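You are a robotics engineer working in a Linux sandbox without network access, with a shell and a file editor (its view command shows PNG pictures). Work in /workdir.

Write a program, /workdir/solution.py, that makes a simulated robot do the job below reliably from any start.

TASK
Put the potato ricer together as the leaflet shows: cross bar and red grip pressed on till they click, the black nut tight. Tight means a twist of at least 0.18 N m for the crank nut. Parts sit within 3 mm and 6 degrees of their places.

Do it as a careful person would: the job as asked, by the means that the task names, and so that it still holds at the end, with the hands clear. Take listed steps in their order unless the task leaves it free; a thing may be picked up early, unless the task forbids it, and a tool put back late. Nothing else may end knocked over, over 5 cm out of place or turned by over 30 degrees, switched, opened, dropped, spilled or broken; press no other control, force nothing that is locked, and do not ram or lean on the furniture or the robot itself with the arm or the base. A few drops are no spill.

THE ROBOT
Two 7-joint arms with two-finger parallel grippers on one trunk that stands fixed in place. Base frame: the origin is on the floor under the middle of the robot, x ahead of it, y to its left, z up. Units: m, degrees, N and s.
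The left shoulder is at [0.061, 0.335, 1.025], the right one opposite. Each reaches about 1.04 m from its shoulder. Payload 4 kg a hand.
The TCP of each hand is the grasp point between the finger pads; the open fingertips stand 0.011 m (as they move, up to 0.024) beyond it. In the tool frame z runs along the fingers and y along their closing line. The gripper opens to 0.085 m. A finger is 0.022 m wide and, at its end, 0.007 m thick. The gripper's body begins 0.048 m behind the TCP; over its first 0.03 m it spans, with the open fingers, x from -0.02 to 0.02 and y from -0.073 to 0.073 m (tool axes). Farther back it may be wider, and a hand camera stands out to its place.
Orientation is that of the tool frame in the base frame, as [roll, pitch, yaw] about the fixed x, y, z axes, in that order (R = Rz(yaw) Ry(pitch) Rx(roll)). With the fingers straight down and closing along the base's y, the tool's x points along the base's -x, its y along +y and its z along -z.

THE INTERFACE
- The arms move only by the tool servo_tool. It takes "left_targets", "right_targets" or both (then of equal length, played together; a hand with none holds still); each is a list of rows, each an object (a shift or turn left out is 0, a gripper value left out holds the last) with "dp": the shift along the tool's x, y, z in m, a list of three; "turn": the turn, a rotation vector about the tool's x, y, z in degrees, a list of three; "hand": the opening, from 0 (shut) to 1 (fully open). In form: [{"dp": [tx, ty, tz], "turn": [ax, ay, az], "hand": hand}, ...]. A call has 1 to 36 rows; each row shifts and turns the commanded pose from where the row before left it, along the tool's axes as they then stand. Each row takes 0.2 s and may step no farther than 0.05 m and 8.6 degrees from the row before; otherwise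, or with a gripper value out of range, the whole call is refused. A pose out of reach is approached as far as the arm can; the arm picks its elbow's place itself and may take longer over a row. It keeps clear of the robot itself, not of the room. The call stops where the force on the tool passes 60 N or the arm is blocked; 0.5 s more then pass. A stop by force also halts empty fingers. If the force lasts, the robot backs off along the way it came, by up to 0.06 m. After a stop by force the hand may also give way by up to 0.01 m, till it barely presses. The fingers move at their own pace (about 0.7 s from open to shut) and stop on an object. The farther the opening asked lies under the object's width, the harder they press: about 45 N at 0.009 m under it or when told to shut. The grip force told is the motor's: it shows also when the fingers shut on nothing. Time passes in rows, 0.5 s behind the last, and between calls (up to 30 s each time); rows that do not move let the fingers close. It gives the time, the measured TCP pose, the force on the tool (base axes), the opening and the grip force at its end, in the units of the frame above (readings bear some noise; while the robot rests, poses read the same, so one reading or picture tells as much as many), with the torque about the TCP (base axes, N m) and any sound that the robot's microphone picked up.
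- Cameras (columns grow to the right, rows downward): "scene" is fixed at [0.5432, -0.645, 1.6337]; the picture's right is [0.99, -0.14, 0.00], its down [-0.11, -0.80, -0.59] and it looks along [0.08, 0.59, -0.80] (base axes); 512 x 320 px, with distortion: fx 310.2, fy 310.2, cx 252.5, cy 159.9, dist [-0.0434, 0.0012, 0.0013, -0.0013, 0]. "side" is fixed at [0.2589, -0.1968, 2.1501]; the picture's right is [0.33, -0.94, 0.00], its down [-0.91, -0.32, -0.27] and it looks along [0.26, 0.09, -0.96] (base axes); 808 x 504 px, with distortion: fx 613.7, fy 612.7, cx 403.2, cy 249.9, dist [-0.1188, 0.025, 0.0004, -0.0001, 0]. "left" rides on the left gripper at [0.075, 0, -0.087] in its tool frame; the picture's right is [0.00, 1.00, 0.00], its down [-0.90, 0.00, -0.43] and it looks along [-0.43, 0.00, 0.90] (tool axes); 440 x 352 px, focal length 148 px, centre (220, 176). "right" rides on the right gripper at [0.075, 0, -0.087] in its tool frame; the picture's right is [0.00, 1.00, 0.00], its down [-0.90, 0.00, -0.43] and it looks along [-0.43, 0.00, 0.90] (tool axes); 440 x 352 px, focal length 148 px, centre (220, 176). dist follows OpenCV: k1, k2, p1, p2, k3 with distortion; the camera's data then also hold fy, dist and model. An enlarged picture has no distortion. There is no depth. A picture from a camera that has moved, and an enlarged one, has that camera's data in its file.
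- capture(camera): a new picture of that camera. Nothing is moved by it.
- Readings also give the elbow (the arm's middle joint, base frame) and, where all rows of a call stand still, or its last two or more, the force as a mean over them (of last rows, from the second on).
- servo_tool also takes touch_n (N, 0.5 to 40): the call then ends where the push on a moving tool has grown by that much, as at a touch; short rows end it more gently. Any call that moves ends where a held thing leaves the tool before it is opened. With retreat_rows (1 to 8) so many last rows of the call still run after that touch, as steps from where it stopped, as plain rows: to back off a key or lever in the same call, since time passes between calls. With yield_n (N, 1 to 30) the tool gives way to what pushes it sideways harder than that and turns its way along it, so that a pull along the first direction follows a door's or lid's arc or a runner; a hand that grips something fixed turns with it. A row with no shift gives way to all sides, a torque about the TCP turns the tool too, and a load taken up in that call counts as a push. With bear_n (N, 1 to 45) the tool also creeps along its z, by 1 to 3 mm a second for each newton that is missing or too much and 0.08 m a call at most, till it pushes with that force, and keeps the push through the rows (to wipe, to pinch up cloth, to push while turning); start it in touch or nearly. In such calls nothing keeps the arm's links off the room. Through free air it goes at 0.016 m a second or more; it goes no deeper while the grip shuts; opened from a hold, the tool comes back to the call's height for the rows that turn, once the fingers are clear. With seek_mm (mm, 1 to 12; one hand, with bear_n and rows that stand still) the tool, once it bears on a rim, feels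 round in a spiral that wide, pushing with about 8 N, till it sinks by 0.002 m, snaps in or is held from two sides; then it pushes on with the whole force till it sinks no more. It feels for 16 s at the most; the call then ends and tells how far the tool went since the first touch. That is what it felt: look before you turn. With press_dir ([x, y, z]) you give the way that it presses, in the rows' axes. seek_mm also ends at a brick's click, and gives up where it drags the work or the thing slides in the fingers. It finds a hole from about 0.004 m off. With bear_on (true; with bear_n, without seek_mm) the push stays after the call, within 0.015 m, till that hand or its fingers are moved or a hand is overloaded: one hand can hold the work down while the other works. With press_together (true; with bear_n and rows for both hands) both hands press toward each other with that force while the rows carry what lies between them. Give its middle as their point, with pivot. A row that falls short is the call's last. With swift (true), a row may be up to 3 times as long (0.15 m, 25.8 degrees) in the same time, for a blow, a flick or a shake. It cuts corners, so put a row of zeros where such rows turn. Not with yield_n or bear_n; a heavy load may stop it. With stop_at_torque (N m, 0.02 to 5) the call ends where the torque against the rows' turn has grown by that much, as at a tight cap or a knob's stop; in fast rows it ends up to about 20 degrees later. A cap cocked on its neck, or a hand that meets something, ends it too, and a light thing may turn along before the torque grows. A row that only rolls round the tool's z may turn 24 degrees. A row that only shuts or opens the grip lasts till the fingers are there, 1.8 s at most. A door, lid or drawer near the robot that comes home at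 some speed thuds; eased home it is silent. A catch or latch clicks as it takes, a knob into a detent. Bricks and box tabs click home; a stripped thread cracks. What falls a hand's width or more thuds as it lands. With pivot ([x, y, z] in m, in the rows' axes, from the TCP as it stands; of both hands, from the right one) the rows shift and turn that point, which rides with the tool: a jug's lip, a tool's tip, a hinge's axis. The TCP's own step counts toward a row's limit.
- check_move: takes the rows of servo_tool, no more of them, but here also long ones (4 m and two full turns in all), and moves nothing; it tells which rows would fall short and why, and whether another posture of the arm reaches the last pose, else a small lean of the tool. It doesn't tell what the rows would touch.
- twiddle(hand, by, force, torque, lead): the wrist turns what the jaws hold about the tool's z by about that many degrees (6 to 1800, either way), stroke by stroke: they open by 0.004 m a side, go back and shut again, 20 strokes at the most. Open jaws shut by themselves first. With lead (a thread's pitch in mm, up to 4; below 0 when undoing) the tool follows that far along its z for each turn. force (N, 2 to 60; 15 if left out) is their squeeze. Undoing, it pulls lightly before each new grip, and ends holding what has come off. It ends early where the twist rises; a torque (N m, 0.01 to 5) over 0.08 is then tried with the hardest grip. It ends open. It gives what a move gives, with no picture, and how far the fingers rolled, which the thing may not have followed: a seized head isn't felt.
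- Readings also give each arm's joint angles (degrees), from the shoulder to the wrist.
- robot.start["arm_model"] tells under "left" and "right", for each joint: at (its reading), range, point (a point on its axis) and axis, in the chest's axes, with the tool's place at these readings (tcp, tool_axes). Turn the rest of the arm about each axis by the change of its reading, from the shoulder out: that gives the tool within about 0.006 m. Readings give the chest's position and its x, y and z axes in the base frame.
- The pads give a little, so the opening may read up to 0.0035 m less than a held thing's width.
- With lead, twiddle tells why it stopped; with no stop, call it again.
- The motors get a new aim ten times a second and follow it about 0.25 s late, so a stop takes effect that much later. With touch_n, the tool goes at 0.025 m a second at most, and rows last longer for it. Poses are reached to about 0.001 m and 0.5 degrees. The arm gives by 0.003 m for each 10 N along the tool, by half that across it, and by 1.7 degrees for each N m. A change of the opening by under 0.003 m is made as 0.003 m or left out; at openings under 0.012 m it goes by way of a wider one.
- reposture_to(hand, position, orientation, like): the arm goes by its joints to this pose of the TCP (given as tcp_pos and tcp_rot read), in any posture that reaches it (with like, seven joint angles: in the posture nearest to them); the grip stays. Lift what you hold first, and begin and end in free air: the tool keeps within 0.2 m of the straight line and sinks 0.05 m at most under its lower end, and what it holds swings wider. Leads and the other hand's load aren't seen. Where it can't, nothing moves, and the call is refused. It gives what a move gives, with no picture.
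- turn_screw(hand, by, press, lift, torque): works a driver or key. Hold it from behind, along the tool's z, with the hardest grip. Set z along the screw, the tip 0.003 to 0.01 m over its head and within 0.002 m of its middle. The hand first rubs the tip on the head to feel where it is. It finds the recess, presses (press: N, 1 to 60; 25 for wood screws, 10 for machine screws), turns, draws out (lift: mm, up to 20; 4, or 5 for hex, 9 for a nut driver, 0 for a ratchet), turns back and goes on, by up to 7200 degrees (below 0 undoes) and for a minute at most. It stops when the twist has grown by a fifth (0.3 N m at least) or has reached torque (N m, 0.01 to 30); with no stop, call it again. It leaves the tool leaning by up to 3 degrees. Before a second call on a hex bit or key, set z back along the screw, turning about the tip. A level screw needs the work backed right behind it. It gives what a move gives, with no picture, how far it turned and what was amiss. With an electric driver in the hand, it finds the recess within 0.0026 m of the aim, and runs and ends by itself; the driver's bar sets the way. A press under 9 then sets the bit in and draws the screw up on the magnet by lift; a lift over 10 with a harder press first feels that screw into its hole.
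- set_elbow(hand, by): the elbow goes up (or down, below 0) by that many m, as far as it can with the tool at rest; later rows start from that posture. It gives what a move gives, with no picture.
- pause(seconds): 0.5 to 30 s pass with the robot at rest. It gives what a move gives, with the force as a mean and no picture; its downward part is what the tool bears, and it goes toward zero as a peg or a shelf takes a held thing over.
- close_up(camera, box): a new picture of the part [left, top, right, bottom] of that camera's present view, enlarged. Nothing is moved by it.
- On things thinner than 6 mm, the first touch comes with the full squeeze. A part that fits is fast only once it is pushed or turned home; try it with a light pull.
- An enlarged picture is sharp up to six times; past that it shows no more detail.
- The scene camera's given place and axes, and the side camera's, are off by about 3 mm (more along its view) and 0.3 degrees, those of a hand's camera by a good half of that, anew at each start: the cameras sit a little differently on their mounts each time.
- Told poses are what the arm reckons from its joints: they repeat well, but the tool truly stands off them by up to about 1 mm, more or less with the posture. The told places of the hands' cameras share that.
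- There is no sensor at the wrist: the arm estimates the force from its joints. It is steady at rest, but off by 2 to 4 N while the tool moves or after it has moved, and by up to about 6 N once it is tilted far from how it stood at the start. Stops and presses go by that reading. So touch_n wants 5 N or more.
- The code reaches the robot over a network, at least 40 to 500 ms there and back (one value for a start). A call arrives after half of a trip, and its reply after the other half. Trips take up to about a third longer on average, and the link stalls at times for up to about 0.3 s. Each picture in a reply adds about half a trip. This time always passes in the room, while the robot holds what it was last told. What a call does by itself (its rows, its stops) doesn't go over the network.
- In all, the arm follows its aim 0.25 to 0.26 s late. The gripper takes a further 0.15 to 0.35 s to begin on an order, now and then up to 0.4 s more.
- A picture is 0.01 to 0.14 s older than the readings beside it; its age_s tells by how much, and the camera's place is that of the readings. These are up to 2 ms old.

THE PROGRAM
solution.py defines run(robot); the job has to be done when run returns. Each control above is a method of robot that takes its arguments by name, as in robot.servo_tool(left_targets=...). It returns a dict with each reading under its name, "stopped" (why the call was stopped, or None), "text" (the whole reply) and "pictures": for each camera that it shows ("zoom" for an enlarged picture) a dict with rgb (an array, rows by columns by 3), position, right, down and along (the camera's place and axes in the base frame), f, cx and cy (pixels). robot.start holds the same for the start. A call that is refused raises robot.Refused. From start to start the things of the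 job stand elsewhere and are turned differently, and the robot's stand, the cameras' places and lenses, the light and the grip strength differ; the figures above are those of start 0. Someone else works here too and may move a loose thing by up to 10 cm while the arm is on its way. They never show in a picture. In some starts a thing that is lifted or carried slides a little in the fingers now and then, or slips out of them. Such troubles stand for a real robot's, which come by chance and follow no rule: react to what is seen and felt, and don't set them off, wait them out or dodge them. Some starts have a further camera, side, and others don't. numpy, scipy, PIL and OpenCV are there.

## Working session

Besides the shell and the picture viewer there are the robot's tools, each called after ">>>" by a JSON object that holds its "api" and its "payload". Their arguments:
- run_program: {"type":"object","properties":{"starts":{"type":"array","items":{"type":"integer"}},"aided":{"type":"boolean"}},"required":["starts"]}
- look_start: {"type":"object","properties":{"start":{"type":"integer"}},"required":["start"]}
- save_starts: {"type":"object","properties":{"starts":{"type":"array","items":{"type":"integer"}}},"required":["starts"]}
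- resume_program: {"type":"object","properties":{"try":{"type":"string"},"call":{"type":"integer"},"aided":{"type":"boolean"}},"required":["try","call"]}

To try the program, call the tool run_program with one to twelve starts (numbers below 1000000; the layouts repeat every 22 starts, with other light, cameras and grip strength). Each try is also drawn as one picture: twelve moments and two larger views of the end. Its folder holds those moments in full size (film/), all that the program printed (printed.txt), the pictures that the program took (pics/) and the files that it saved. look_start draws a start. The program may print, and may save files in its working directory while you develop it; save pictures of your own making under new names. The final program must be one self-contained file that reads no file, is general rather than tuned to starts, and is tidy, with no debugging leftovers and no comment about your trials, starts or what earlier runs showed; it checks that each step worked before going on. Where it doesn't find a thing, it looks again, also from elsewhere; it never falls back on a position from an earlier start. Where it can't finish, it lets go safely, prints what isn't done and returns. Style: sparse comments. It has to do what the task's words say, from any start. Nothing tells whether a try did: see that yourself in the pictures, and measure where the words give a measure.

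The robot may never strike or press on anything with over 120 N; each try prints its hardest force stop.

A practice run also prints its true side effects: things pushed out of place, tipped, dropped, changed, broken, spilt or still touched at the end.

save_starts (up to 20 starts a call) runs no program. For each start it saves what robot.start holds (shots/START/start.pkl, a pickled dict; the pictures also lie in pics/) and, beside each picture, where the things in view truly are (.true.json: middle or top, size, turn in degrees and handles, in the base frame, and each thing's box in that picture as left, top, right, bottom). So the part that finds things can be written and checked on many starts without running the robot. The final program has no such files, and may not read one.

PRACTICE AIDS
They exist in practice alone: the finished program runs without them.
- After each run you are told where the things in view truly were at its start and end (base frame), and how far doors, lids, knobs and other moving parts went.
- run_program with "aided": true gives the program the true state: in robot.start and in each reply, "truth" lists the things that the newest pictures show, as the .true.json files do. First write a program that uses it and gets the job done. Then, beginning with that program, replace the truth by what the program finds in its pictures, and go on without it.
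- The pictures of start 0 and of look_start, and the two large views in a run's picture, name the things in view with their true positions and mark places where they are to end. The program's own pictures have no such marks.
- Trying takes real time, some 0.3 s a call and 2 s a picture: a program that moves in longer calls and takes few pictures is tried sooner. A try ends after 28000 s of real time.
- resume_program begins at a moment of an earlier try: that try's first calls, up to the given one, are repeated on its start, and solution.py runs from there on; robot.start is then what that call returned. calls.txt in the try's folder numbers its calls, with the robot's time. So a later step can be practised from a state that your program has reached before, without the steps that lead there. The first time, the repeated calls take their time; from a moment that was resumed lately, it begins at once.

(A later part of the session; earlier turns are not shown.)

```bash
cd /workdir; cat dev/src/60_job.py
```

```text
# ---------------------------------------------------------------- the job

LOOKOUTS = ((0.72, 0.36), (0.55, 0.10), (0.58, 0.56), (0.74, 0.14))
FEET = (30, 150, 270)
TIGHT = 0.26
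RUN_DOWN = 2000
DRAW_UP = 180
PRESS = 0.008


class Job:
    def __init__(self, robot):
        self.rig = Rig(robot)
        self.hands = self.rig.hands
        self.places, self.fitted, self.leaflet, self.table_room = {}, [], None, None
        self.barred, self.doubted, self.shown = [], [], None
        self.clicks_before = self.wound = self.free_until = 0

    # ------------------------------------------------------------ looking

    def things(self, *without):
        held = [hand.held[0] for hand in self.hands if hand.held]
        found = [(MODELS[name], T) for name, T in self.places.items() if name not in (*without, *held)]
        return found + ([self.leaflet] if self.leaflet else [])

    def beside(self, hand):
        other = self.rig.other(hand)
        return [(hand_model(5 * round(other.gap * 200)), other.tool)]

    def wide_views(self, hand):
        width, height = hand.lens.size
        return [hand.picture([x * width, 0.057 * height, (x + 0.568) * width, 0.625 * height]) for x in (0.216, 0.216 * (1 + hand.side))]

    def begin(self):
        for hand in self.hands:
            if not hand.can([hand.home]):
                hand.aim[3] += 360 * hand.side
            if hand.gap < 0.084:
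                hand.jaws(FULL_GAP)
        waiting = self.hands
        for forward in (0.19, 0.12, 0.23):
            self.rig.move_both([shifted(hand.home, (forward, 0, 0)) for hand in self.hands])
            waiting = [hand for hand in waiting if not hand.calibrate()]
            if not waiting:
                break
        self.rig.move_both([hand.home for hand in self.hands])
        for hand in self.hands:
            hand.restore_posture()

    def park(self, hand, *needed):
        """Takes a hand to its rest, or aside if the other one needs to get to poses near that."""
        goal = hand.aside if any(hand.side * T[1, 3] > 0.14 for T in needed) else hand.home
        if hand.miss(goal)[0] > 0.01 or hand.miss(goal)[1] > 5:
            self.travel(hand, goal)
            if goal is hand.home and not hand.held:
                hand.restore_posture()

    def innermost_first(self):
        return sorted(self.hands, key=lambda hand: hand.side * hand.tool[1, 3])

    def survey(self, wanted):
        """Finds the bowl and the loose parts, from more and more places until the wanted one has shown."""
        views = []
        for hand in self.innermost_first():
            self.park(hand)
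        for hand in self.hands:
            views += self.wide_views(hand)
        for lookout, hand in [(None, None), *itertools.product(LOOKOUTS, self.hands)]:
            if hand:
                self.travel(hand, pose((lookout[0], lookout[1] * hand.side, 1.08), tool_axes(0, 22)))
                views += self.wide_views(hand)
            seen = wanted in self.interpret(views) and (wanted == 'bowl' or self.confirm(wanted))
            if hand:
                self.park(hand)
            if seen:
                return
        raise Trouble(f'the {NAMES[wanted]} is nowhere to be seen')

    def confirm(self, name):
        """Checks a find in an enlarged picture of the camera that sees it best."""
        points = apply(self.places[name], MODELS[name].skin[::20])

        def merit(hand):
            eye = apply(hand.tool, hand.mount)
            return (1.2 - hand.hidden(hand.tool, points, self.things(name)).mean()) / norm(points[0] - eye)

        fit = self.identify(max(self.hands, key=merit), name)
        if fit:
            self.places[name] = fit.T
        return bool(fit)

    def interpret(self, views):
        survey = Survey(views)
        bowl = survey.bowl()
        if bowl is None:
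            return []
        known = self.places.get('bowl')
        if known is None or norm(bowl[:3, 3] - known[:3, 3]) > 0.005 or abs(wrap(yaw_of(bowl) - yaw_of(known))) > 3:
            self.bowl_is_at(bowl)
        found = ['bowl', *self.fitted]
        for name in found:
            survey.strike(MODELS[name], self.places[name])
        self.leaflet, self.table_room = survey.leaflet() or self.leaflet, survey.inside
        if self.leaflet:
            survey.strike(*self.leaflet)
        for name in RESTS:
            if name not in found and all(not hand.held or hand.held[0] != name for hand in self.hands):
                T = survey.part(name, [p for n, p in self.doubted if n == name])
                self.places.pop(name, None)
                if T is not None:
                    self.places[name] = T
                    survey.strike(MODELS[name], T)
                    found.append(name)
        return found

    def bowl_is_at(self, T):
        for name in self.fitted:
            self.places[name] = T @ inverse(self.places['bowl']) @ self.places[name]
        self.places['bowl'] = T

    def vantage(self, hand, tool, model, T, others, also=None):
        """A pose level with tool from which the camera sees a thing well and nearly from above, and also some points."""
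        obstacles, middle = self.obstacles(hand), apply(T, model.middle)
        ahead, over, options = unit(yaw_of(tool)), at(middle - apply(tool, hand.mount), 0), []
        shifts = [over + x * ahead + y * np.cross(UP, ahead) for x in (-0.05, -0.025, 0, 0.025, 0.05) for y in (0, -0.035, 0.035)]
        for shift in shifts + [0 * over, 0.5 * over]:
            there = shifted(tool, shift)
            eye = apply(there, hand.mount)
            points = apply(T, model.outline(T, eye, 0.02 if model.radius > 0.04 else 0.008)[0])
            hidden = hand.hidden(there, points, others).mean() + (0 if also is None else 0.3 * hand.hidden(there, also, []).mean())
            slant = norm((eye - middle)[:2]) / (eye - middle)[2]
            options.append((6 * hidden + 3 * slant ** 2 + 3 * norm(shift) + 0.3 * float(hand.strain(there)), there))
        for cost, there in sorted(options, key=lambda o: o[0]):
            if cost < np.inf and self.room(hand, obstacles, there) > 0.008:
                return there
        return tool

    def fit_loose(self, views, name, T, reach, turn):
        turns = [(UP, turn)] if PARTS[name].period or name == 'nut' or lies(T) else []
        return Fit(views, MODELS[name], T, level(reach), turns, self.things(name))

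    def identify(self, hand, name):
        """The fit of a loose part near its known place, however it lies; None if it isn't there."""
        model, T = MODELS[name], self.places[name]
        middle = apply(T, model.middle)
        view = hand.look(middle, model.radius + 0.025)
        survey = Survey([view])
        for thing in self.things(name):
            survey.strike(*thing)
        guesses = [T] + [found[0][1] for found in survey.candidates(name) if found]
        guesses += [turned(G, apply(G, model.middle), UP, 180) for G in guesses if name == 'crank' or lies(G)]
        fits = [self.fit_loose([view], name, G, 0.008, 15) for G in guesses]
        rates = [fit.score + 0.5 * survey.match(name, fit.T)[0] - 0.03 * (fit is not fits[0]) for fit in fits]
        fit = fits[int(np.argmax(rates))]
        if max(rates) > 0.47 and fit.score > 0.2:
            return fit
        self.doubted.append((name, middle))
        return None

    def inspect(self, hand, name, focus):
        """The pose of a loose part from close by, most exact around the focus."""
        model, T, fit = MODELS[name], self.places[name], self.identify(hand, name)
        if not fit:
            raise Trouble(f'the {NAMES[name]} is not where it was')
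        same = model.radius > 0.04 and apart(fit.T, T)[1] < 20
        focus = apply(fit.T @ inverse(T), focus) if same else apply(fit.T, model.middle)
        return self.fit_loose(fit.views + [hand.look(focus, 0.03)], name, fit.T, 0.002, 3).T

    def track_bowl(self, hand):
        """Looks at the bowl and tells how far it has moved."""
        T = self.places['bowl']
        view = hand.look(apply(T, (0, 0, 0.1)), 0.11)
        others = [(MODELS[name], self.places[name]) for name in self.fitted] + self.beside(hand)
        fit = Fit([view], MODELS['bowl'], T, level(0.012), [(UP, 5)], others, pivot=T[:3, 3])
        found = fit.T
        if fit.score < 0.3:
            found = Survey([hand.picture([0, 0, *hand.lens.size])]).bowl()
            if found is None:
                raise Trouble('the bowl is not where it was')
        self.bowl_is_at(found)
        return norm(found[:3, 3] - T[:3, 3]), view

    def target(self, name):
        """The model and the name of what a part goes onto."""
        under = {'disc': 'bowl', 'paddle': 'disc', 'grip': 'crank'}.get(name, 'paddle')
        return {'bowl': RIM_MODEL, 'paddle': SHAFT_MODEL}.get(under, MODELS[under]), under

    def sight(self, hand, name, tool):
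        """Takes the hand to where it sees the place of a part, and measures that place."""
        model, under = self.target(name)
        for _ in range(3):
            others = [(MODELS[n], self.places[n]) for n in self.fitted if n != under]
            before = self.places['bowl']
            seen = PIN_MODEL if name == 'grip' else model
            self.travel(hand, self.vantage(hand, tool, seen, self.places[under], others))
            moved, view = self.track_bowl(hand)
            if moved < 0.015:
                break
            tool = shifted(tool, self.places['bowl'][:3, 3] - before[:3, 3])
        others = [(MODELS[n], self.places[n]) for n in self.fitted if n != under]
        if name == 'crank':
            self.places[under] = Fit([view], MODELS[under], self.places[under], level(0.002), [(UP, 90)], others).T
        if name == 'grip':
            self.find_crank(hand, view)
            T = self.places[under]
            fit = Fit([hand.look(apply(T, (CRANK_RADIUS, 0, 0.02)), 0.02), view], model, T, level(0.003), [(UP, 3)], others)
        elif name == 'paddle':
            T = at_axis(self.places[under], self.places['bowl'])
            fit = Fit([hand.look(apply(T, (0, 0, 0.015)), 0.02), view], model, T, level(0.004))
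        elif name != 'disc':
            fit = self.shaft_from(hand, others)
        else:
            return
        if fit.score < 0.12:
            raise Trouble(f'the {NAMES[under]} is not in its place')
        self.places[under] = fit.T

    def shaft_from(self, hand, others):
        """The fit of the shaft's tip, which is told from its shadow by the topmost part around it."""
        top, T = self.fitted[-1], at_axis(self.places['paddle'], self.places['bowl'])
        view = hand.look(apply(T, (0, 0, 0.1)), 0.02)
        start = at_axis(self.places[top], T)
        around = Fit([view], MODELS[top], start, level(0.005), [(UP, 3)] * bool(PARTS[top].period), pivot=start[:3, 3])
        return Fit([view], SHAFT_MODEL, at_axis(T, around.T), level(0.0015), [(UP, 3)], others)

    def crank_from(self, view):
        """The pose of the crank, which may have turned any way, and a score. Its tip tells it from the cross bar."""
        hub, others = self.places['crank'][:3, 3], [(MODELS['nut'], self.places['nut'])]
        tip, offset = (MODELS['grip'], pose((CRANK_RADIUS, 0, 0.004))) if 'grip' in self.fitted else (PIN_MODEL, np.eye(4))
        found = []
        for yaw in range(0, 360, 30):
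            end = Fit([view], tip, upright(hub, yaw) @ offset, [(unit(yaw), 0.003), (UP, 0.003)], [(UP, 16)], others, hub, 0)
            whole = Fit([view], MODELS['crank'], upright(hub, yaw_of(end.T)), level(0.002), [(UP, 2)], others, hub)
            found.append((end.score * min(1, end.seen / 0.6) * (whole.score + 0.1), end, whole))
        _, end, whole = max(found, key=lambda f: f[0])
        return whole.T, end.score

    def find_crank(self, hand, view):
        T, score = self.crank_from(view)
        if score < 0.3:
            self.travel(hand, self.vantage(hand, hand.aimed(), RIM_MODEL, self.places['bowl'], []))
            T, score = max((T, score), self.crank_from(self.track_bowl(hand)[1]), key=lambda found: found[1])
        if score < 0.22:
            raise Trouble('the end of the crank is not to be seen')
        self.crank_is_at(T)

    def held_pose(self, hand, G):
        """Where the held part shows in the tool frame, searched from G, and how much better that fits."""
        model, T = MODELS[hand.held[0]], hand.tool @ G
        pads = apply(hand.tool, (0, 0, 0.015))
        view = hand.look((apply(T, model.middle) + pads) / 2, min(model.radius + 0.008, 0.06))
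        in_bowl = norm((pads - self.places['bowl'][:3, 3])[:2]) < 0.08
        view.blockers[-1:] = self.things(*['bowl'] * bool(in_bowl))
        x, y, z = hand.tool[:3, :3].T
        still = Fit([view], model, T, [(x, 0.0003), (y, 0.0003), (z, 0.0003)], [(y, 0.3)], pivot=pads)
        fit = Fit([view], model, T, [(np.cross(y, UP), 0.003), (y, 0.0008), (UP, 0.008)], [(y, 12)], pivot=pads, stiffness=0.05)
        return (inverse(hand.tool) @ fit.T, fit.score - still.score) if fit.score > 0.2 and fit.seen > 0.25 else (G, 0)

    # ------------------------------------------------------------ moving

    def obstacles(self, hand):
        return Obstacles(self.things() + self.beside(hand))

    def room(self, hand, obstacles, tool, gap=0.0):
        room = obstacles.room(tool, max(gap, hand.gap))
        if hand.held:
            name, T = hand.held[0], tool @ hand.held[1]
            room = min(room, obstacles.part_room(name, T), apply(T, MODELS[name].corners)[:, 2].min() - TABLE)
        return room

    def travel(self, hand, goal, gap=None, within=0.002):
        """Goes to a pose by the lowest route that is clear, and above all loose parts if it is long."""
        obstacles, here = self.obstacles(hand), hand.aimed()
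        ends = [self.room(hand, obstacles, T, gap or 0) for T in (here, goal)]
        tops = [apply(T, MODELS[n].corners)[:, 2].max() for n, T in self.places.items()
                if n not in ('bowl', *self.fitted) and not (hand.held and hand.held[0] == n)]
        hang = (here[2, 3] - apply(here @ hand.held[1], MODELS[hand.held[0]].corners)[:, 2].min()) if hand.held else 0
        far = norm((goal - here)[:2, 3]) > 0.13
        lowest = max(tops + [TABLE]) + max(hang, 0.028) + 0.012 if far else 0
        routes = [[goal]] if min(here[2, 3], goal[2, 3]) >= lowest else []
        for height in np.arange(max(lowest, min(here[2, 3], goal[2, 3])), 1.2, 0.025):
            up, over = (hand.pulled_in(shifted(T, UP * max(height - T[2, 3], 0))) for T in (here, goal))
            half = (hand.coordinates(up) + hand.coordinates(over)) / 2
            routes.append([up, hand.pulled_in(pose(half[:3], tool_axes(*half[3:]))), over, goal])
        best = (np.inf, None)
        for k, route in enumerate(routes):
            cost = 0.05 * k
            for point in hand.course(route, 0.015, 8)[1:]:
                T = pose(point[:3], tool_axes(*point[3:]))
                room = self.room(hand, obstacles, T, gap or 0)
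< truncated lines 292-419 >
...()
                if before < part.slack:
                    break
                hand.bear(10, seek_mm=3)
                hand.ease(free)
                if height() > part.slack:
                    hand.feel(-(height() + 0.005) * UP, 9)
                if height() > before - 0.0015:
                    break
            if height() < part.slack:
                self.follow_slide(hand)
            if height() < part.slack:
                drag = at((hand.tool - tool)[:3, 3], 0)
                self.bowl_is_at(shifted(self.places['bowl'], drag))
                return shifted(goal, drag), free
            hand.move(shifted(hand.aimed(), (lift - height()) * UP), within=0.004)
        raise Trouble(f'the {NAMES[name]} does not go on')

    def press_home(self, name):
        """Presses on the top of the bar's hub or of the grip with the fingertips until it clicks."""
        if self.rig.clicks > self.clicks_before:
            return
        gap, height = 0.015 if name == 'bar' else 0.0, MODELS[name].corners[:, 2].max()

        def on_top(heading, tilt):
            return pinch(self.places[name][:3, 3], self.places[name][2, 3] + height, heading, tilt, gap, corner=0.009)

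        _, hand, heading, tilt = min(((h.strain(shifted(on_top(a, t), 0.03 * UP)) + (t / 12) ** 2 + sum(h.miss(on_top(a, t)) * np.array([10, 0.02])), h, a, t)
                                      for h in self.hands for a in HEADINGS for t in TILTS), key=lambda o: o[0])
        self.park(self.rig.other(hand))
        if hand.miss(on_top(heading, tilt))[0] > 0.1:
            self.sight(hand, name, shifted(on_top(heading, tilt), 0.045 * UP))
            self.places[name] = self.seat(name, yaw_of(self.places[name]))
        tool = on_top(heading, tilt)
        self.travel(hand, shifted(tool, 0.033 * UP), gap)
        hand.move(shifted(tool, 0.006 * UP), within=0.0007)
        free = hand.force
        hand.feel(-0.012 * UP)
        for force in (22, 32, 40, 45):
            if self.rig.clicks == self.clicks_before:
                hand.bear(force, 6)
        if self.rig.clicks == self.clicks_before:
            hand.feel(-0.003 * UP, 9)
        hand.ease(free)
        hand.move(shifted(tool, 0.033 * UP), within=0.004)
        if self.rig.clicks == self.clicks_before:
            raise Trouble(f'the {NAMES[name]} does not click')

    def put_on(self, name):
        for _ in range(5):
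            move, final = self.reach_for(name)
            hand = move.hand
            self.take(name, move)
            if final:
                self.clicks_before = self.rig.clicks
                T, free = self.insert(hand, move.goal)
                hand.bear(18 if name in ('bar', 'grip') else 8)
                hand.ease(free)
                self.fitted.append(name)
                self.let_go(hand, name, T)
                return
            self.set_down(hand, move.goal)
        raise Trouble(f'the {NAMES[name]} cannot be brought into a handy pose')

    # ------------------------------------------------------------ the nut

    def on_nut(self, heading, tilt):
        return pinch(self.places['nut'][:3, 3], TIGHT_NUT + 0.0025, heading, tilt, PARTS['nut'].width)

    def post(self, direction):
        """The pose in which shut fingers stand in the way of the crank's pin."""
        return pinch(self.places['nut'][:3, 3] + 0.066 * unit(direction), PARTS['crank'].seat + 0.0105, direction + 180, 62, 0, corner=0.009)

    def sweep(self, hand, obstacles):
        """The tilt and the range of headings in which a hand turns the nut best, with a merit."""
        best = (-np.inf, 0, 0, 0)
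        facing = bearing(self.places['nut'][:3, 3] - hand.shoulder)
        for tilt in (0, 7, 14, 21, 28, 35):
            run = []
            for heading in facing + np.arange(-130, 131, 10):
                tool = self.on_nut(heading, tilt)
                fine = hand.strain(shifted(tool, 0.01 * UP)) < 3 and obstacles.room(tool, 0.045) > 0.012
                run = run + [heading] if fine else []
                if run:
                    best = max(best, (min(run[-1] - run[0], 200) - tilt, tilt, run[0], run[-1]))
        return best

    def around_nut(self, *extra):
        axis = self.places['nut'][:2, 3]
        return Obstacles(self.things('crank') + list(extra), lambda p: (norm(p[:, :2] - axis) > 0.05) & (p[:, 2] > 0.85))

    def turning_pair(self, hands):
        """The hand that turns the nut, and the direction in which the other one stops the crank."""
        options, around = [], Obstacles(self.things('crank'))
        for hand in hands:
            other = self.rig.other(hand)
            for offset in (-15, 0, 15, 30, 45, 60):
                direction = bearing(other.shoulder - self.places['nut'][:3, 3]) - offset * other.side
                tool, ahead = self.post(direction), (yaw_of(self.places['crank']) - direction) % 360
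                if 25 < ahead < 335 and other.strain(tool) < 3 and around.room(tool, 0) > 0.008:
                    merit = self.sweep(hand, self.around_nut((hand_model(0), tool)))[0]
                    options.append((merit - 0.3 * abs(offset - 25) - 2 * max(70 - ahead, 0), hand, direction))
        merit, hand, direction = max(options, key=lambda o: o[0], default=(-np.inf, None, None))
        if merit == -np.inf:
            raise Trouble('the hands cannot both get at the crank')
        return hand, direction

    def over_nut(self, hand):
        """Measures the nut and the crank with a hand's own camera."""
        _, tilt, low, high = self.sweep(hand, self.around_nut(*self.beside(hand)))
        tool = hand.pulled_in(shifted(self.on_nut((low + high) / 2, tilt), 0.045 * UP))
        end = apply(self.places['crank'], ring(12, 20, x=72) / 1000)
        hand.jaws(0.045)
        self.travel(hand, self.vantage(hand, tool, MODELS['nut'], self.places['nut'], [], end))
        _, view = self.track_bowl(hand)
        T = self.places['nut']
        fit = Fit([hand.look(apply(T, (0, 0, 0.015)), 0.025)], MODELS['nut'], T, level(0.004), [(UP, 15)], stiffness=0.005)
        if fit.score < 0.2:
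            raise Trouble('the nut is not on its stud')
        self.places['nut'] = fit.T
        self.crank_is_at(upright(at(fit.T[:3, 3], PARTS['crank'].seat), yaw_of(self.places['crank'])))
        self.find_crank(hand, view)

    def crank_is_at(self, T):
        if 'grip' in self.fitted:
            self.places['grip'] = T @ inverse(self.places['crank']) @ self.places['grip']
        self.places['crank'] = T

    def down_to_nut(self, hand, heading, tilt):
        self.travel(hand, hand.pulled_in(shifted(self.on_nut(heading, tilt), 0.035 * UP)), 0.045)
        hand.move(shifted(self.on_nut(heading, tilt), 0.022 * UP), within=0.001)
        if hand.feel(-0.022 * UP, 10) and hand.miss(self.on_nut(heading, tilt))[0] > 0.004:
            raise Trouble('the fingers touched something above the nut')

    def swing(self, hand, heading, tilt, pace=8.0, press=0.0):
        """Turns the hand about the nut by at most pace degrees a row, aiming lower than the nut by press."""
        count = int(np.ceil(abs(heading - hand.aim[3]) / pace))
        poses = [self.on_nut(h, tilt) for h in np.linspace(hand.aim[3], heading, count + 1)]
        poses = [shifted(T, press * (T[:3, 2] - UP) / 2) for T in poses]
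        hand.follow(poses, turn=pace + 0.5, **({'swift': True} if pace > 8 else {}))

    def swing_limit(self, hand, heading, tilt):
        """How far toward a heading the arm can turn about the nut in its present posture."""
        ends = np.linspace(heading, hand.aim[3], 2 + int(abs(heading - hand.aim[3]) / 12))
        return next((end for end in ends if hand.can([self.on_nut(h, tilt) for h in np.linspace(hand.aim[3], end, 5)])), hand.aim[3])

    def grasp_nut(self, hand):
        hand.jaws(0)
        if not 0.024 < hand.gap < 0.033:
            hand.jaws(0.045)
            raise Trouble('the fingers missed the nut')

    def tighten(self):
        """One hand turns the nut while the other stops the crank; the push on that hand measures the twist."""
        hand, _ = self.turning_pair(self.hands)
        stop = self.rig.other(hand)
        self.park(stop)
        self.over_nut(hand)
        _, direction = self.turning_pair([hand])
        post, back = self.post(direction), 0.05 * unit(direction) + 0.03 * UP
        _, tilt, low, high = self.sweep(hand, self.around_nut((hand_model(0), post)))
        self.down_to_nut(hand, (low + high) / 2, tilt)
        self.travel(stop, shifted(post, back), 0)
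        stop.move(post, within=0.001)
        low, high = (self.swing_limit(hand, end, tilt) for end in (low, high))
        self.wound = self.free_until = self.wound - (yaw_of(self.places['crank']) - direction - 10) % 360
        self.crank_is_at(upright(self.places['crank'][:3, 3], direction + 10))
        if high - low < 30:
            raise Trouble(f'the {hand.name} hand has no room to turn the nut')
        limit, twists = max(self.wound, RUN_DOWN) + 900, [0]
        while (min(twists) < TIGHT or self.wound < self.free_until + DRAW_UP) and self.wound < limit:
            twists = self.stroke(hand, stop, tilt, low, high, unit(direction - 80), twists[-1])
        stop.move(shifted(post, back))
        self.withdraw(hand, 'nut')
        self.places['nut'][2, 3] = TIGHT_NUT
        self.park(stop)
        if np.median(twists) < 0.2:
            raise Trouble('the nut does not get tight')

    def stroke(self, hand, stop, tilt, low, high, tangent, twist):
        """Turns the nut through the sweep, or until the twist is high, and gives the twists on the way.

        While the nut runs free, the hand presses on it: that brakes the paddle, so the crank gets clamped
        square on its drive. The nut may drag as it seats, so only a stroke that is hard from its start shows it tight.
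        """
        self.swing(hand, high, tilt, 23)
        hand.move(self.on_nut(high, tilt), within=0.001)
        free, twists, press = stop.force, [], PRESS * (twist < 0.12)
        self.grasp_nut(hand)
        while hand.aim[3] > low + 5 and max(twists, default=0) < TIGHT + 0.07:
            step = min(max(RUN_DOWN - self.wound, 30) if twist < 0.12 else 20, hand.aim[3] - low)
            self.swing(hand, hand.aim[3] - step, tilt, 8 if step <= 30 else 16 if tilt else 23, press)
            self.wound, twist = self.wound + step, (stop.force - free) @ tangent * CRANK_RADIUS
            twists.append(twist)
            if twist < 0.12 and self.wound - step < self.free_until + 1:
                self.free_until = self.wound
        if press:
            self.swing(hand, hand.aim[3], tilt)
        hand.jaws(0.042)
        return twists

    def turn_crank(self, yaws, within):
        """Turns the crank by its tight nut to the nearest of the yaws."""
        hand = max(self.hands, key=lambda h: self.sweep(h, self.around_nut())[0] - 100 * norm((h.tool - self.places['nut'])[:3, 3]))
        self.park(self.rig.other(hand))
        for _ in range(6):
            self.over_nut(hand)
            angle = min((wrap(yaw - yaw_of(self.places['crank'])) for yaw in yaws), key=abs)
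            if abs(angle) < within:
                return
            _, tilt, low, high = self.sweep(hand, self.around_nut(*self.beside(hand)))
            angle = np.clip(angle, low - high, high - low)
            self.down_to_nut(hand, (low + high - angle) / 2, tilt)
            angle = self.swing_limit(hand, hand.aim[3] + angle, tilt) - hand.aim[3]
            self.grasp_nut(hand)
            self.swing(hand, hand.aim[3] + angle, tilt)
            hand.jaws(0.042)
            self.crank_is_at(turned(self.places['crank'], self.places['crank'][:3, 3], UP, angle))
            self.withdraw(hand, 'nut')
        raise Trouble('the crank does not turn to its place')

    def crank_over_foot(self):
        """Pressing on the crank's pin tips the bowl unless the pin is above a foot."""
        yaws = [yaw_of(self.places['bowl']) + foot for foot in FEET]
        self.turn_crank([yaw for yaw in yaws if abs(wrap(yaw - 180)) < 125], 12)

    # ------------------------------------------------------------ the whole

    def make_safe(self):
        """Puts down what is held and takes the hands out of the way."""
        for hand in self.innermost_first():
            hand.sync()
            if hand.held:
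                name, T = hand.held[0], hand.tool @ hand.held[1]
                R = min((spin(UP, a) @ R for R, _ in RESTS[name] for a in range(0, 360, 5)), key=lambda R: np.abs(R - T[:3, :3]).sum())
                goals = [shifted(resting(name, R), spot) for spot in self.planner(name).spots(self.table_room, T[:3, 3])]
                self.set_down(hand, min(goals, key=lambda G: hand.strain(G @ inverse(hand.held[1]))))
            elif hand.gap < 0.035 and hand.miss(hand.home)[0] > 0.01:
                hand.jaws(hand.gap + 0.013)
            self.park(hand)

    @staticmethod
    def lower_and_leave(hand):
        if hand.held:
            hand.feel((TABLE - hand.tool[2, 3]) * UP, 6)
            hand.held = None
        hand.jaws(hand.gap + 0.013)
        hand.move(hand.pulled_in(shifted(hand.aimed(), max(1.0 - hand.tool[2, 3], 0.01) * UP)), within=0.01)

    def steps(self):
        steps = []
        for name in PARTS:
            steps.append((f'put on the {NAMES[name]}', name, functools.partial(self.put_on, name)))
            if name in ('bar', 'grip'):
                steps.append((f'press the {NAMES[name]} home', None, functools.partial(self.press_home, name)))
            if name == 'nut':
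                steps += [('tighten the nut', None, self.tighten), ('turn the crank over a foot', None, self.crank_over_foot)]
        return steps + [('turn the crank away from the handle', None, lambda: self.turn_crank([yaw_of(self.places['bowl'])], 3))]

    def attempt(self, name, action):
        self.barred, trouble = [], None
        for attempt in range(10):
            try:
                if trouble:
                    print(f'Trying again: {trouble}.')
                    self.make_safe()
                if trouble or name or any(hand.flipped() for hand in self.hands):
                    self.survey(name or 'bowl')
                return action()
            except Trouble as error:
                trouble = error
        raise trouble

    def run(self):
        steps = self.steps()
        try:
            self.begin()
            while steps:
                self.attempt(*steps[0][1:])
                steps.pop(0)
            print('The potato ricer is put together.')
        except Trouble as trouble:
            print(f"Gave up, since {trouble}. Not done: {', '.join(step[0] for step in steps)}.")
        try:
            self.make_safe()
        except Trouble as trouble:
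            print(f'The hands are not back at rest: {trouble}.')
            for hand in self.hands:
                with contextlib.suppress(Trouble):
                    self.lower_and_leave(hand)


def run(robot):
    Job(robot).run()
```

```bash
cd /workdir; sed -n 288,422p dev/src/60_job.py
```

```text
            cost = 0.05 * k
            for point in hand.course(route, 0.015, 8)[1:]:
                T = pose(point[:3], tool_axes(*point[3:]))
                room = self.room(hand, obstacles, T, gap or 0)
                wish = min(0.02, *(spare - 0.002 + 0.15 * norm((T - end)[:2, 3]) for spare, end in zip(ends, (here, goal))))
                blocked = room < min(wish, 0.003) - 0.001 or norm(T[:3, 3] - WRIST * T[:3, 2] - hand.shoulder) > REACH + 0.008
                cost += np.inf if blocked else (max(wish - room, 0) / 0.008) ** 2
                if cost >= best[0]:
                    break
            else:
                best = (cost, route)
        if best[1] is None:
            raise Trouble(f'the {hand.name} hand has no free way')
        hand.move(*best[1], gap=gap, within=within)

    def let_go(self, hand, name, T):
        """Opens the fingers and lifts them clear of the part that now stands at T."""
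        hand.held, self.places[name] = None, T
        hand.jaws(hand.gap + 0.013)
        self.withdraw(hand, name)

    def withdraw(self, hand, name):
        tops = [apply(self.places[n], MODELS[n].corners)[:, 2].max() for n in (self.fitted if name in self.fitted else [name])]
        here, obstacles = hand.aimed(), self.obstacles(hand)
        height = max(max(tops) + 0.04 - here[2, 3], 0.01)
        ways = [UP * height, here[:3, 2] * height / here[2, 2]]
        way = max(ways, key=lambda w: min(obstacles.room_along(shifted(here, w / 3), hand.gap, w * 2 / 3), 0.004)
                  - float(hand.strain(shifted(here, w)) == np.inf))
        hand.move(shifted(here, way), within=0.005)

    # ------------------------------------------------------------ the steps

    def seat(self, name, yaw):
        """The pose of a part on the assembly, with a yaw as near to the given one as it may have."""
        under = self.places[self.target(name)[1]]
        if name in ('bar', 'crank'):
            yaw += wrap(yaw_of(self.places['bowl' if name == 'bar' else 'paddle']) - yaw, 180)
        return upright(at(apply(under, (CRANK_RADIUS * (name == 'grip'), 0, 0)), PARTS[name].seat), yaw)

    def seats(self, name):
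        if name == 'paddle':
            handy = bearing(self.places['bowl'][:3, 3] - self.hands[0].shoulder)
            return [(self.seat(name, handy + a), (wrap(a, 180) / 40) ** 2) for a in HEADINGS]
        if name in ('bar', 'crank'):
            first = yaw_of(self.seat(name, 0))
            return [(self.seat(name, first + a), 0) for a in (0, 180)]
        return [(self.seat(name, a), 0) for a in HEADINGS]

    def planner(self, name):
        return Planner(self.hands, name, self.things(name), self.seats(name), self.barred)

    def reach_for(self, name):
        """Plans a move, and looks at the part from close by until the plan suits what it sees."""
        for _ in range(12):
            T = self.places[name]
            move, final = self.planner(name).plan(T, self.table_room)
            hand, tool, gap = move.hand, move.grasp.tool, move.grasp.width + SPREAD
            above, end = shifted(tool, move.approach), move.goal @ inverse(T) @ tool
            self.park(self.rig.other(hand), hand.tool, tool, end)
            if not hand.can([above, tool, above, shifted(end, UP * (PARTS[name].entry + 0.01 - PARTS[name].seat if final else 0.03)), end]):
                if hand.flipped():
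                    self.park(hand)
                else:
                    self.barred.append((hand, tool))
                continue
            hand.gap, was = gap, hand.gap
            lookout = self.vantage(hand, above, MODELS[name], T, self.things(name))
            hand.gap = was
            self.travel(hand, lookout, gap)
            seen = self.places[name] = self.inspect(hand, name, tool[:3, 3])
            tool = seen @ inverse(T) @ tool
            distance, angle = apart(seen, T)
            if (distance < 0.015 and angle < 20 and hand.strain(tool) < np.inf
                    and Obstacles(self.things(name)).room_along(tool, gap, move.approach) > 0.002):
                return move._replace(grasp=move.grasp._replace(tool=tool)), final
        raise Trouble(f'no hand can get at the {NAMES[name]}')

    def take(self, name, move):
        hand, (tool, width, exact), T = move.hand, move.grasp, self.places[name]
        self.travel(hand, shifted(tool, move.approach), within=0.001)
        blocked = hand.feel(-move.approach, 10) and hand.miss(tool)[0] > 0.004
        if not blocked:
            hand.move(tool, within=0.001)
            hand.jaws(0)
        if blocked or not min(width, PARTS[name].width) - 0.0045 < hand.gap < width + 0.004:
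            self.barred.append((hand, tool))
            hand.jaws(width + SPREAD)
            hand.move(shifted(tool, move.approach))
            raise Trouble(f"the fingers {'touched something above' if blocked else 'missed'} the {NAMES[name]}")
        G = inverse(hand.tool) @ T
        G[1, 3] = (inverse(tool) @ T)[1, 3]
        hand.held = (name, G)
        self.shown = self.held_pose(hand, G)[0]
        if norm(move.slide):
            hand.move(shifted(hand.aimed(), 0.002 * UP))
            if hand.feel(move.slide, 9):
                raise Trouble(f'the {NAMES[name]} is caught')
        hand.move(shifted(hand.aimed(), 0.025 * UP), within=0.005)

    def follow_slide(self, hand):
        """Takes account of how the held part has slid in the fingers."""
        name, G = hand.held
        shown, gain = self.held_pose(hand, self.shown)
        if gain > 0.06:
            hand.held, self.shown = (name, shown @ inverse(self.shown) @ G), shown

    def set_down(self, hand, goal):
        name = hand.held[0]
        self.travel(hand, shifted(goal @ inverse(hand.held[1]), 0.02 * UP))
        self.follow_slide(hand)
        hand.move(shifted(goal @ inverse(hand.held[1]), 0.008 * UP))
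        hand.feel(-0.018 * UP, 6)
        self.let_go(hand, name, goal)

    def insert(self, hand, goal):
        name, part = hand.held[0], PARTS[hand.held[0]]
        rise = part.entry - part.seat

        def height():
            return (hand.tool @ hand.held[1])[2, 3] - part.seat

        for attempt in range(3):
            lift = max(rise + 0.012, 0.858 - part.seat)
            self.sight(hand, name, shifted(goal @ inverse(hand.held[1]), lift * UP))
            goal = self.seat(name, yaw_of(goal))
            self.follow_slide(hand)
            tool = goal @ inverse(hand.held[1])
            hand.move(shifted(tool, lift * UP), shifted(tool, (rise + 0.004) * UP), within=0.0005)
            free = hand.force
            hand.feel(-(rise + 0.009) * UP)
            for _ in range(4):
                before = height()
                if before < part.slack:
                    break
                hand.bear(10, seek_mm=3)
```

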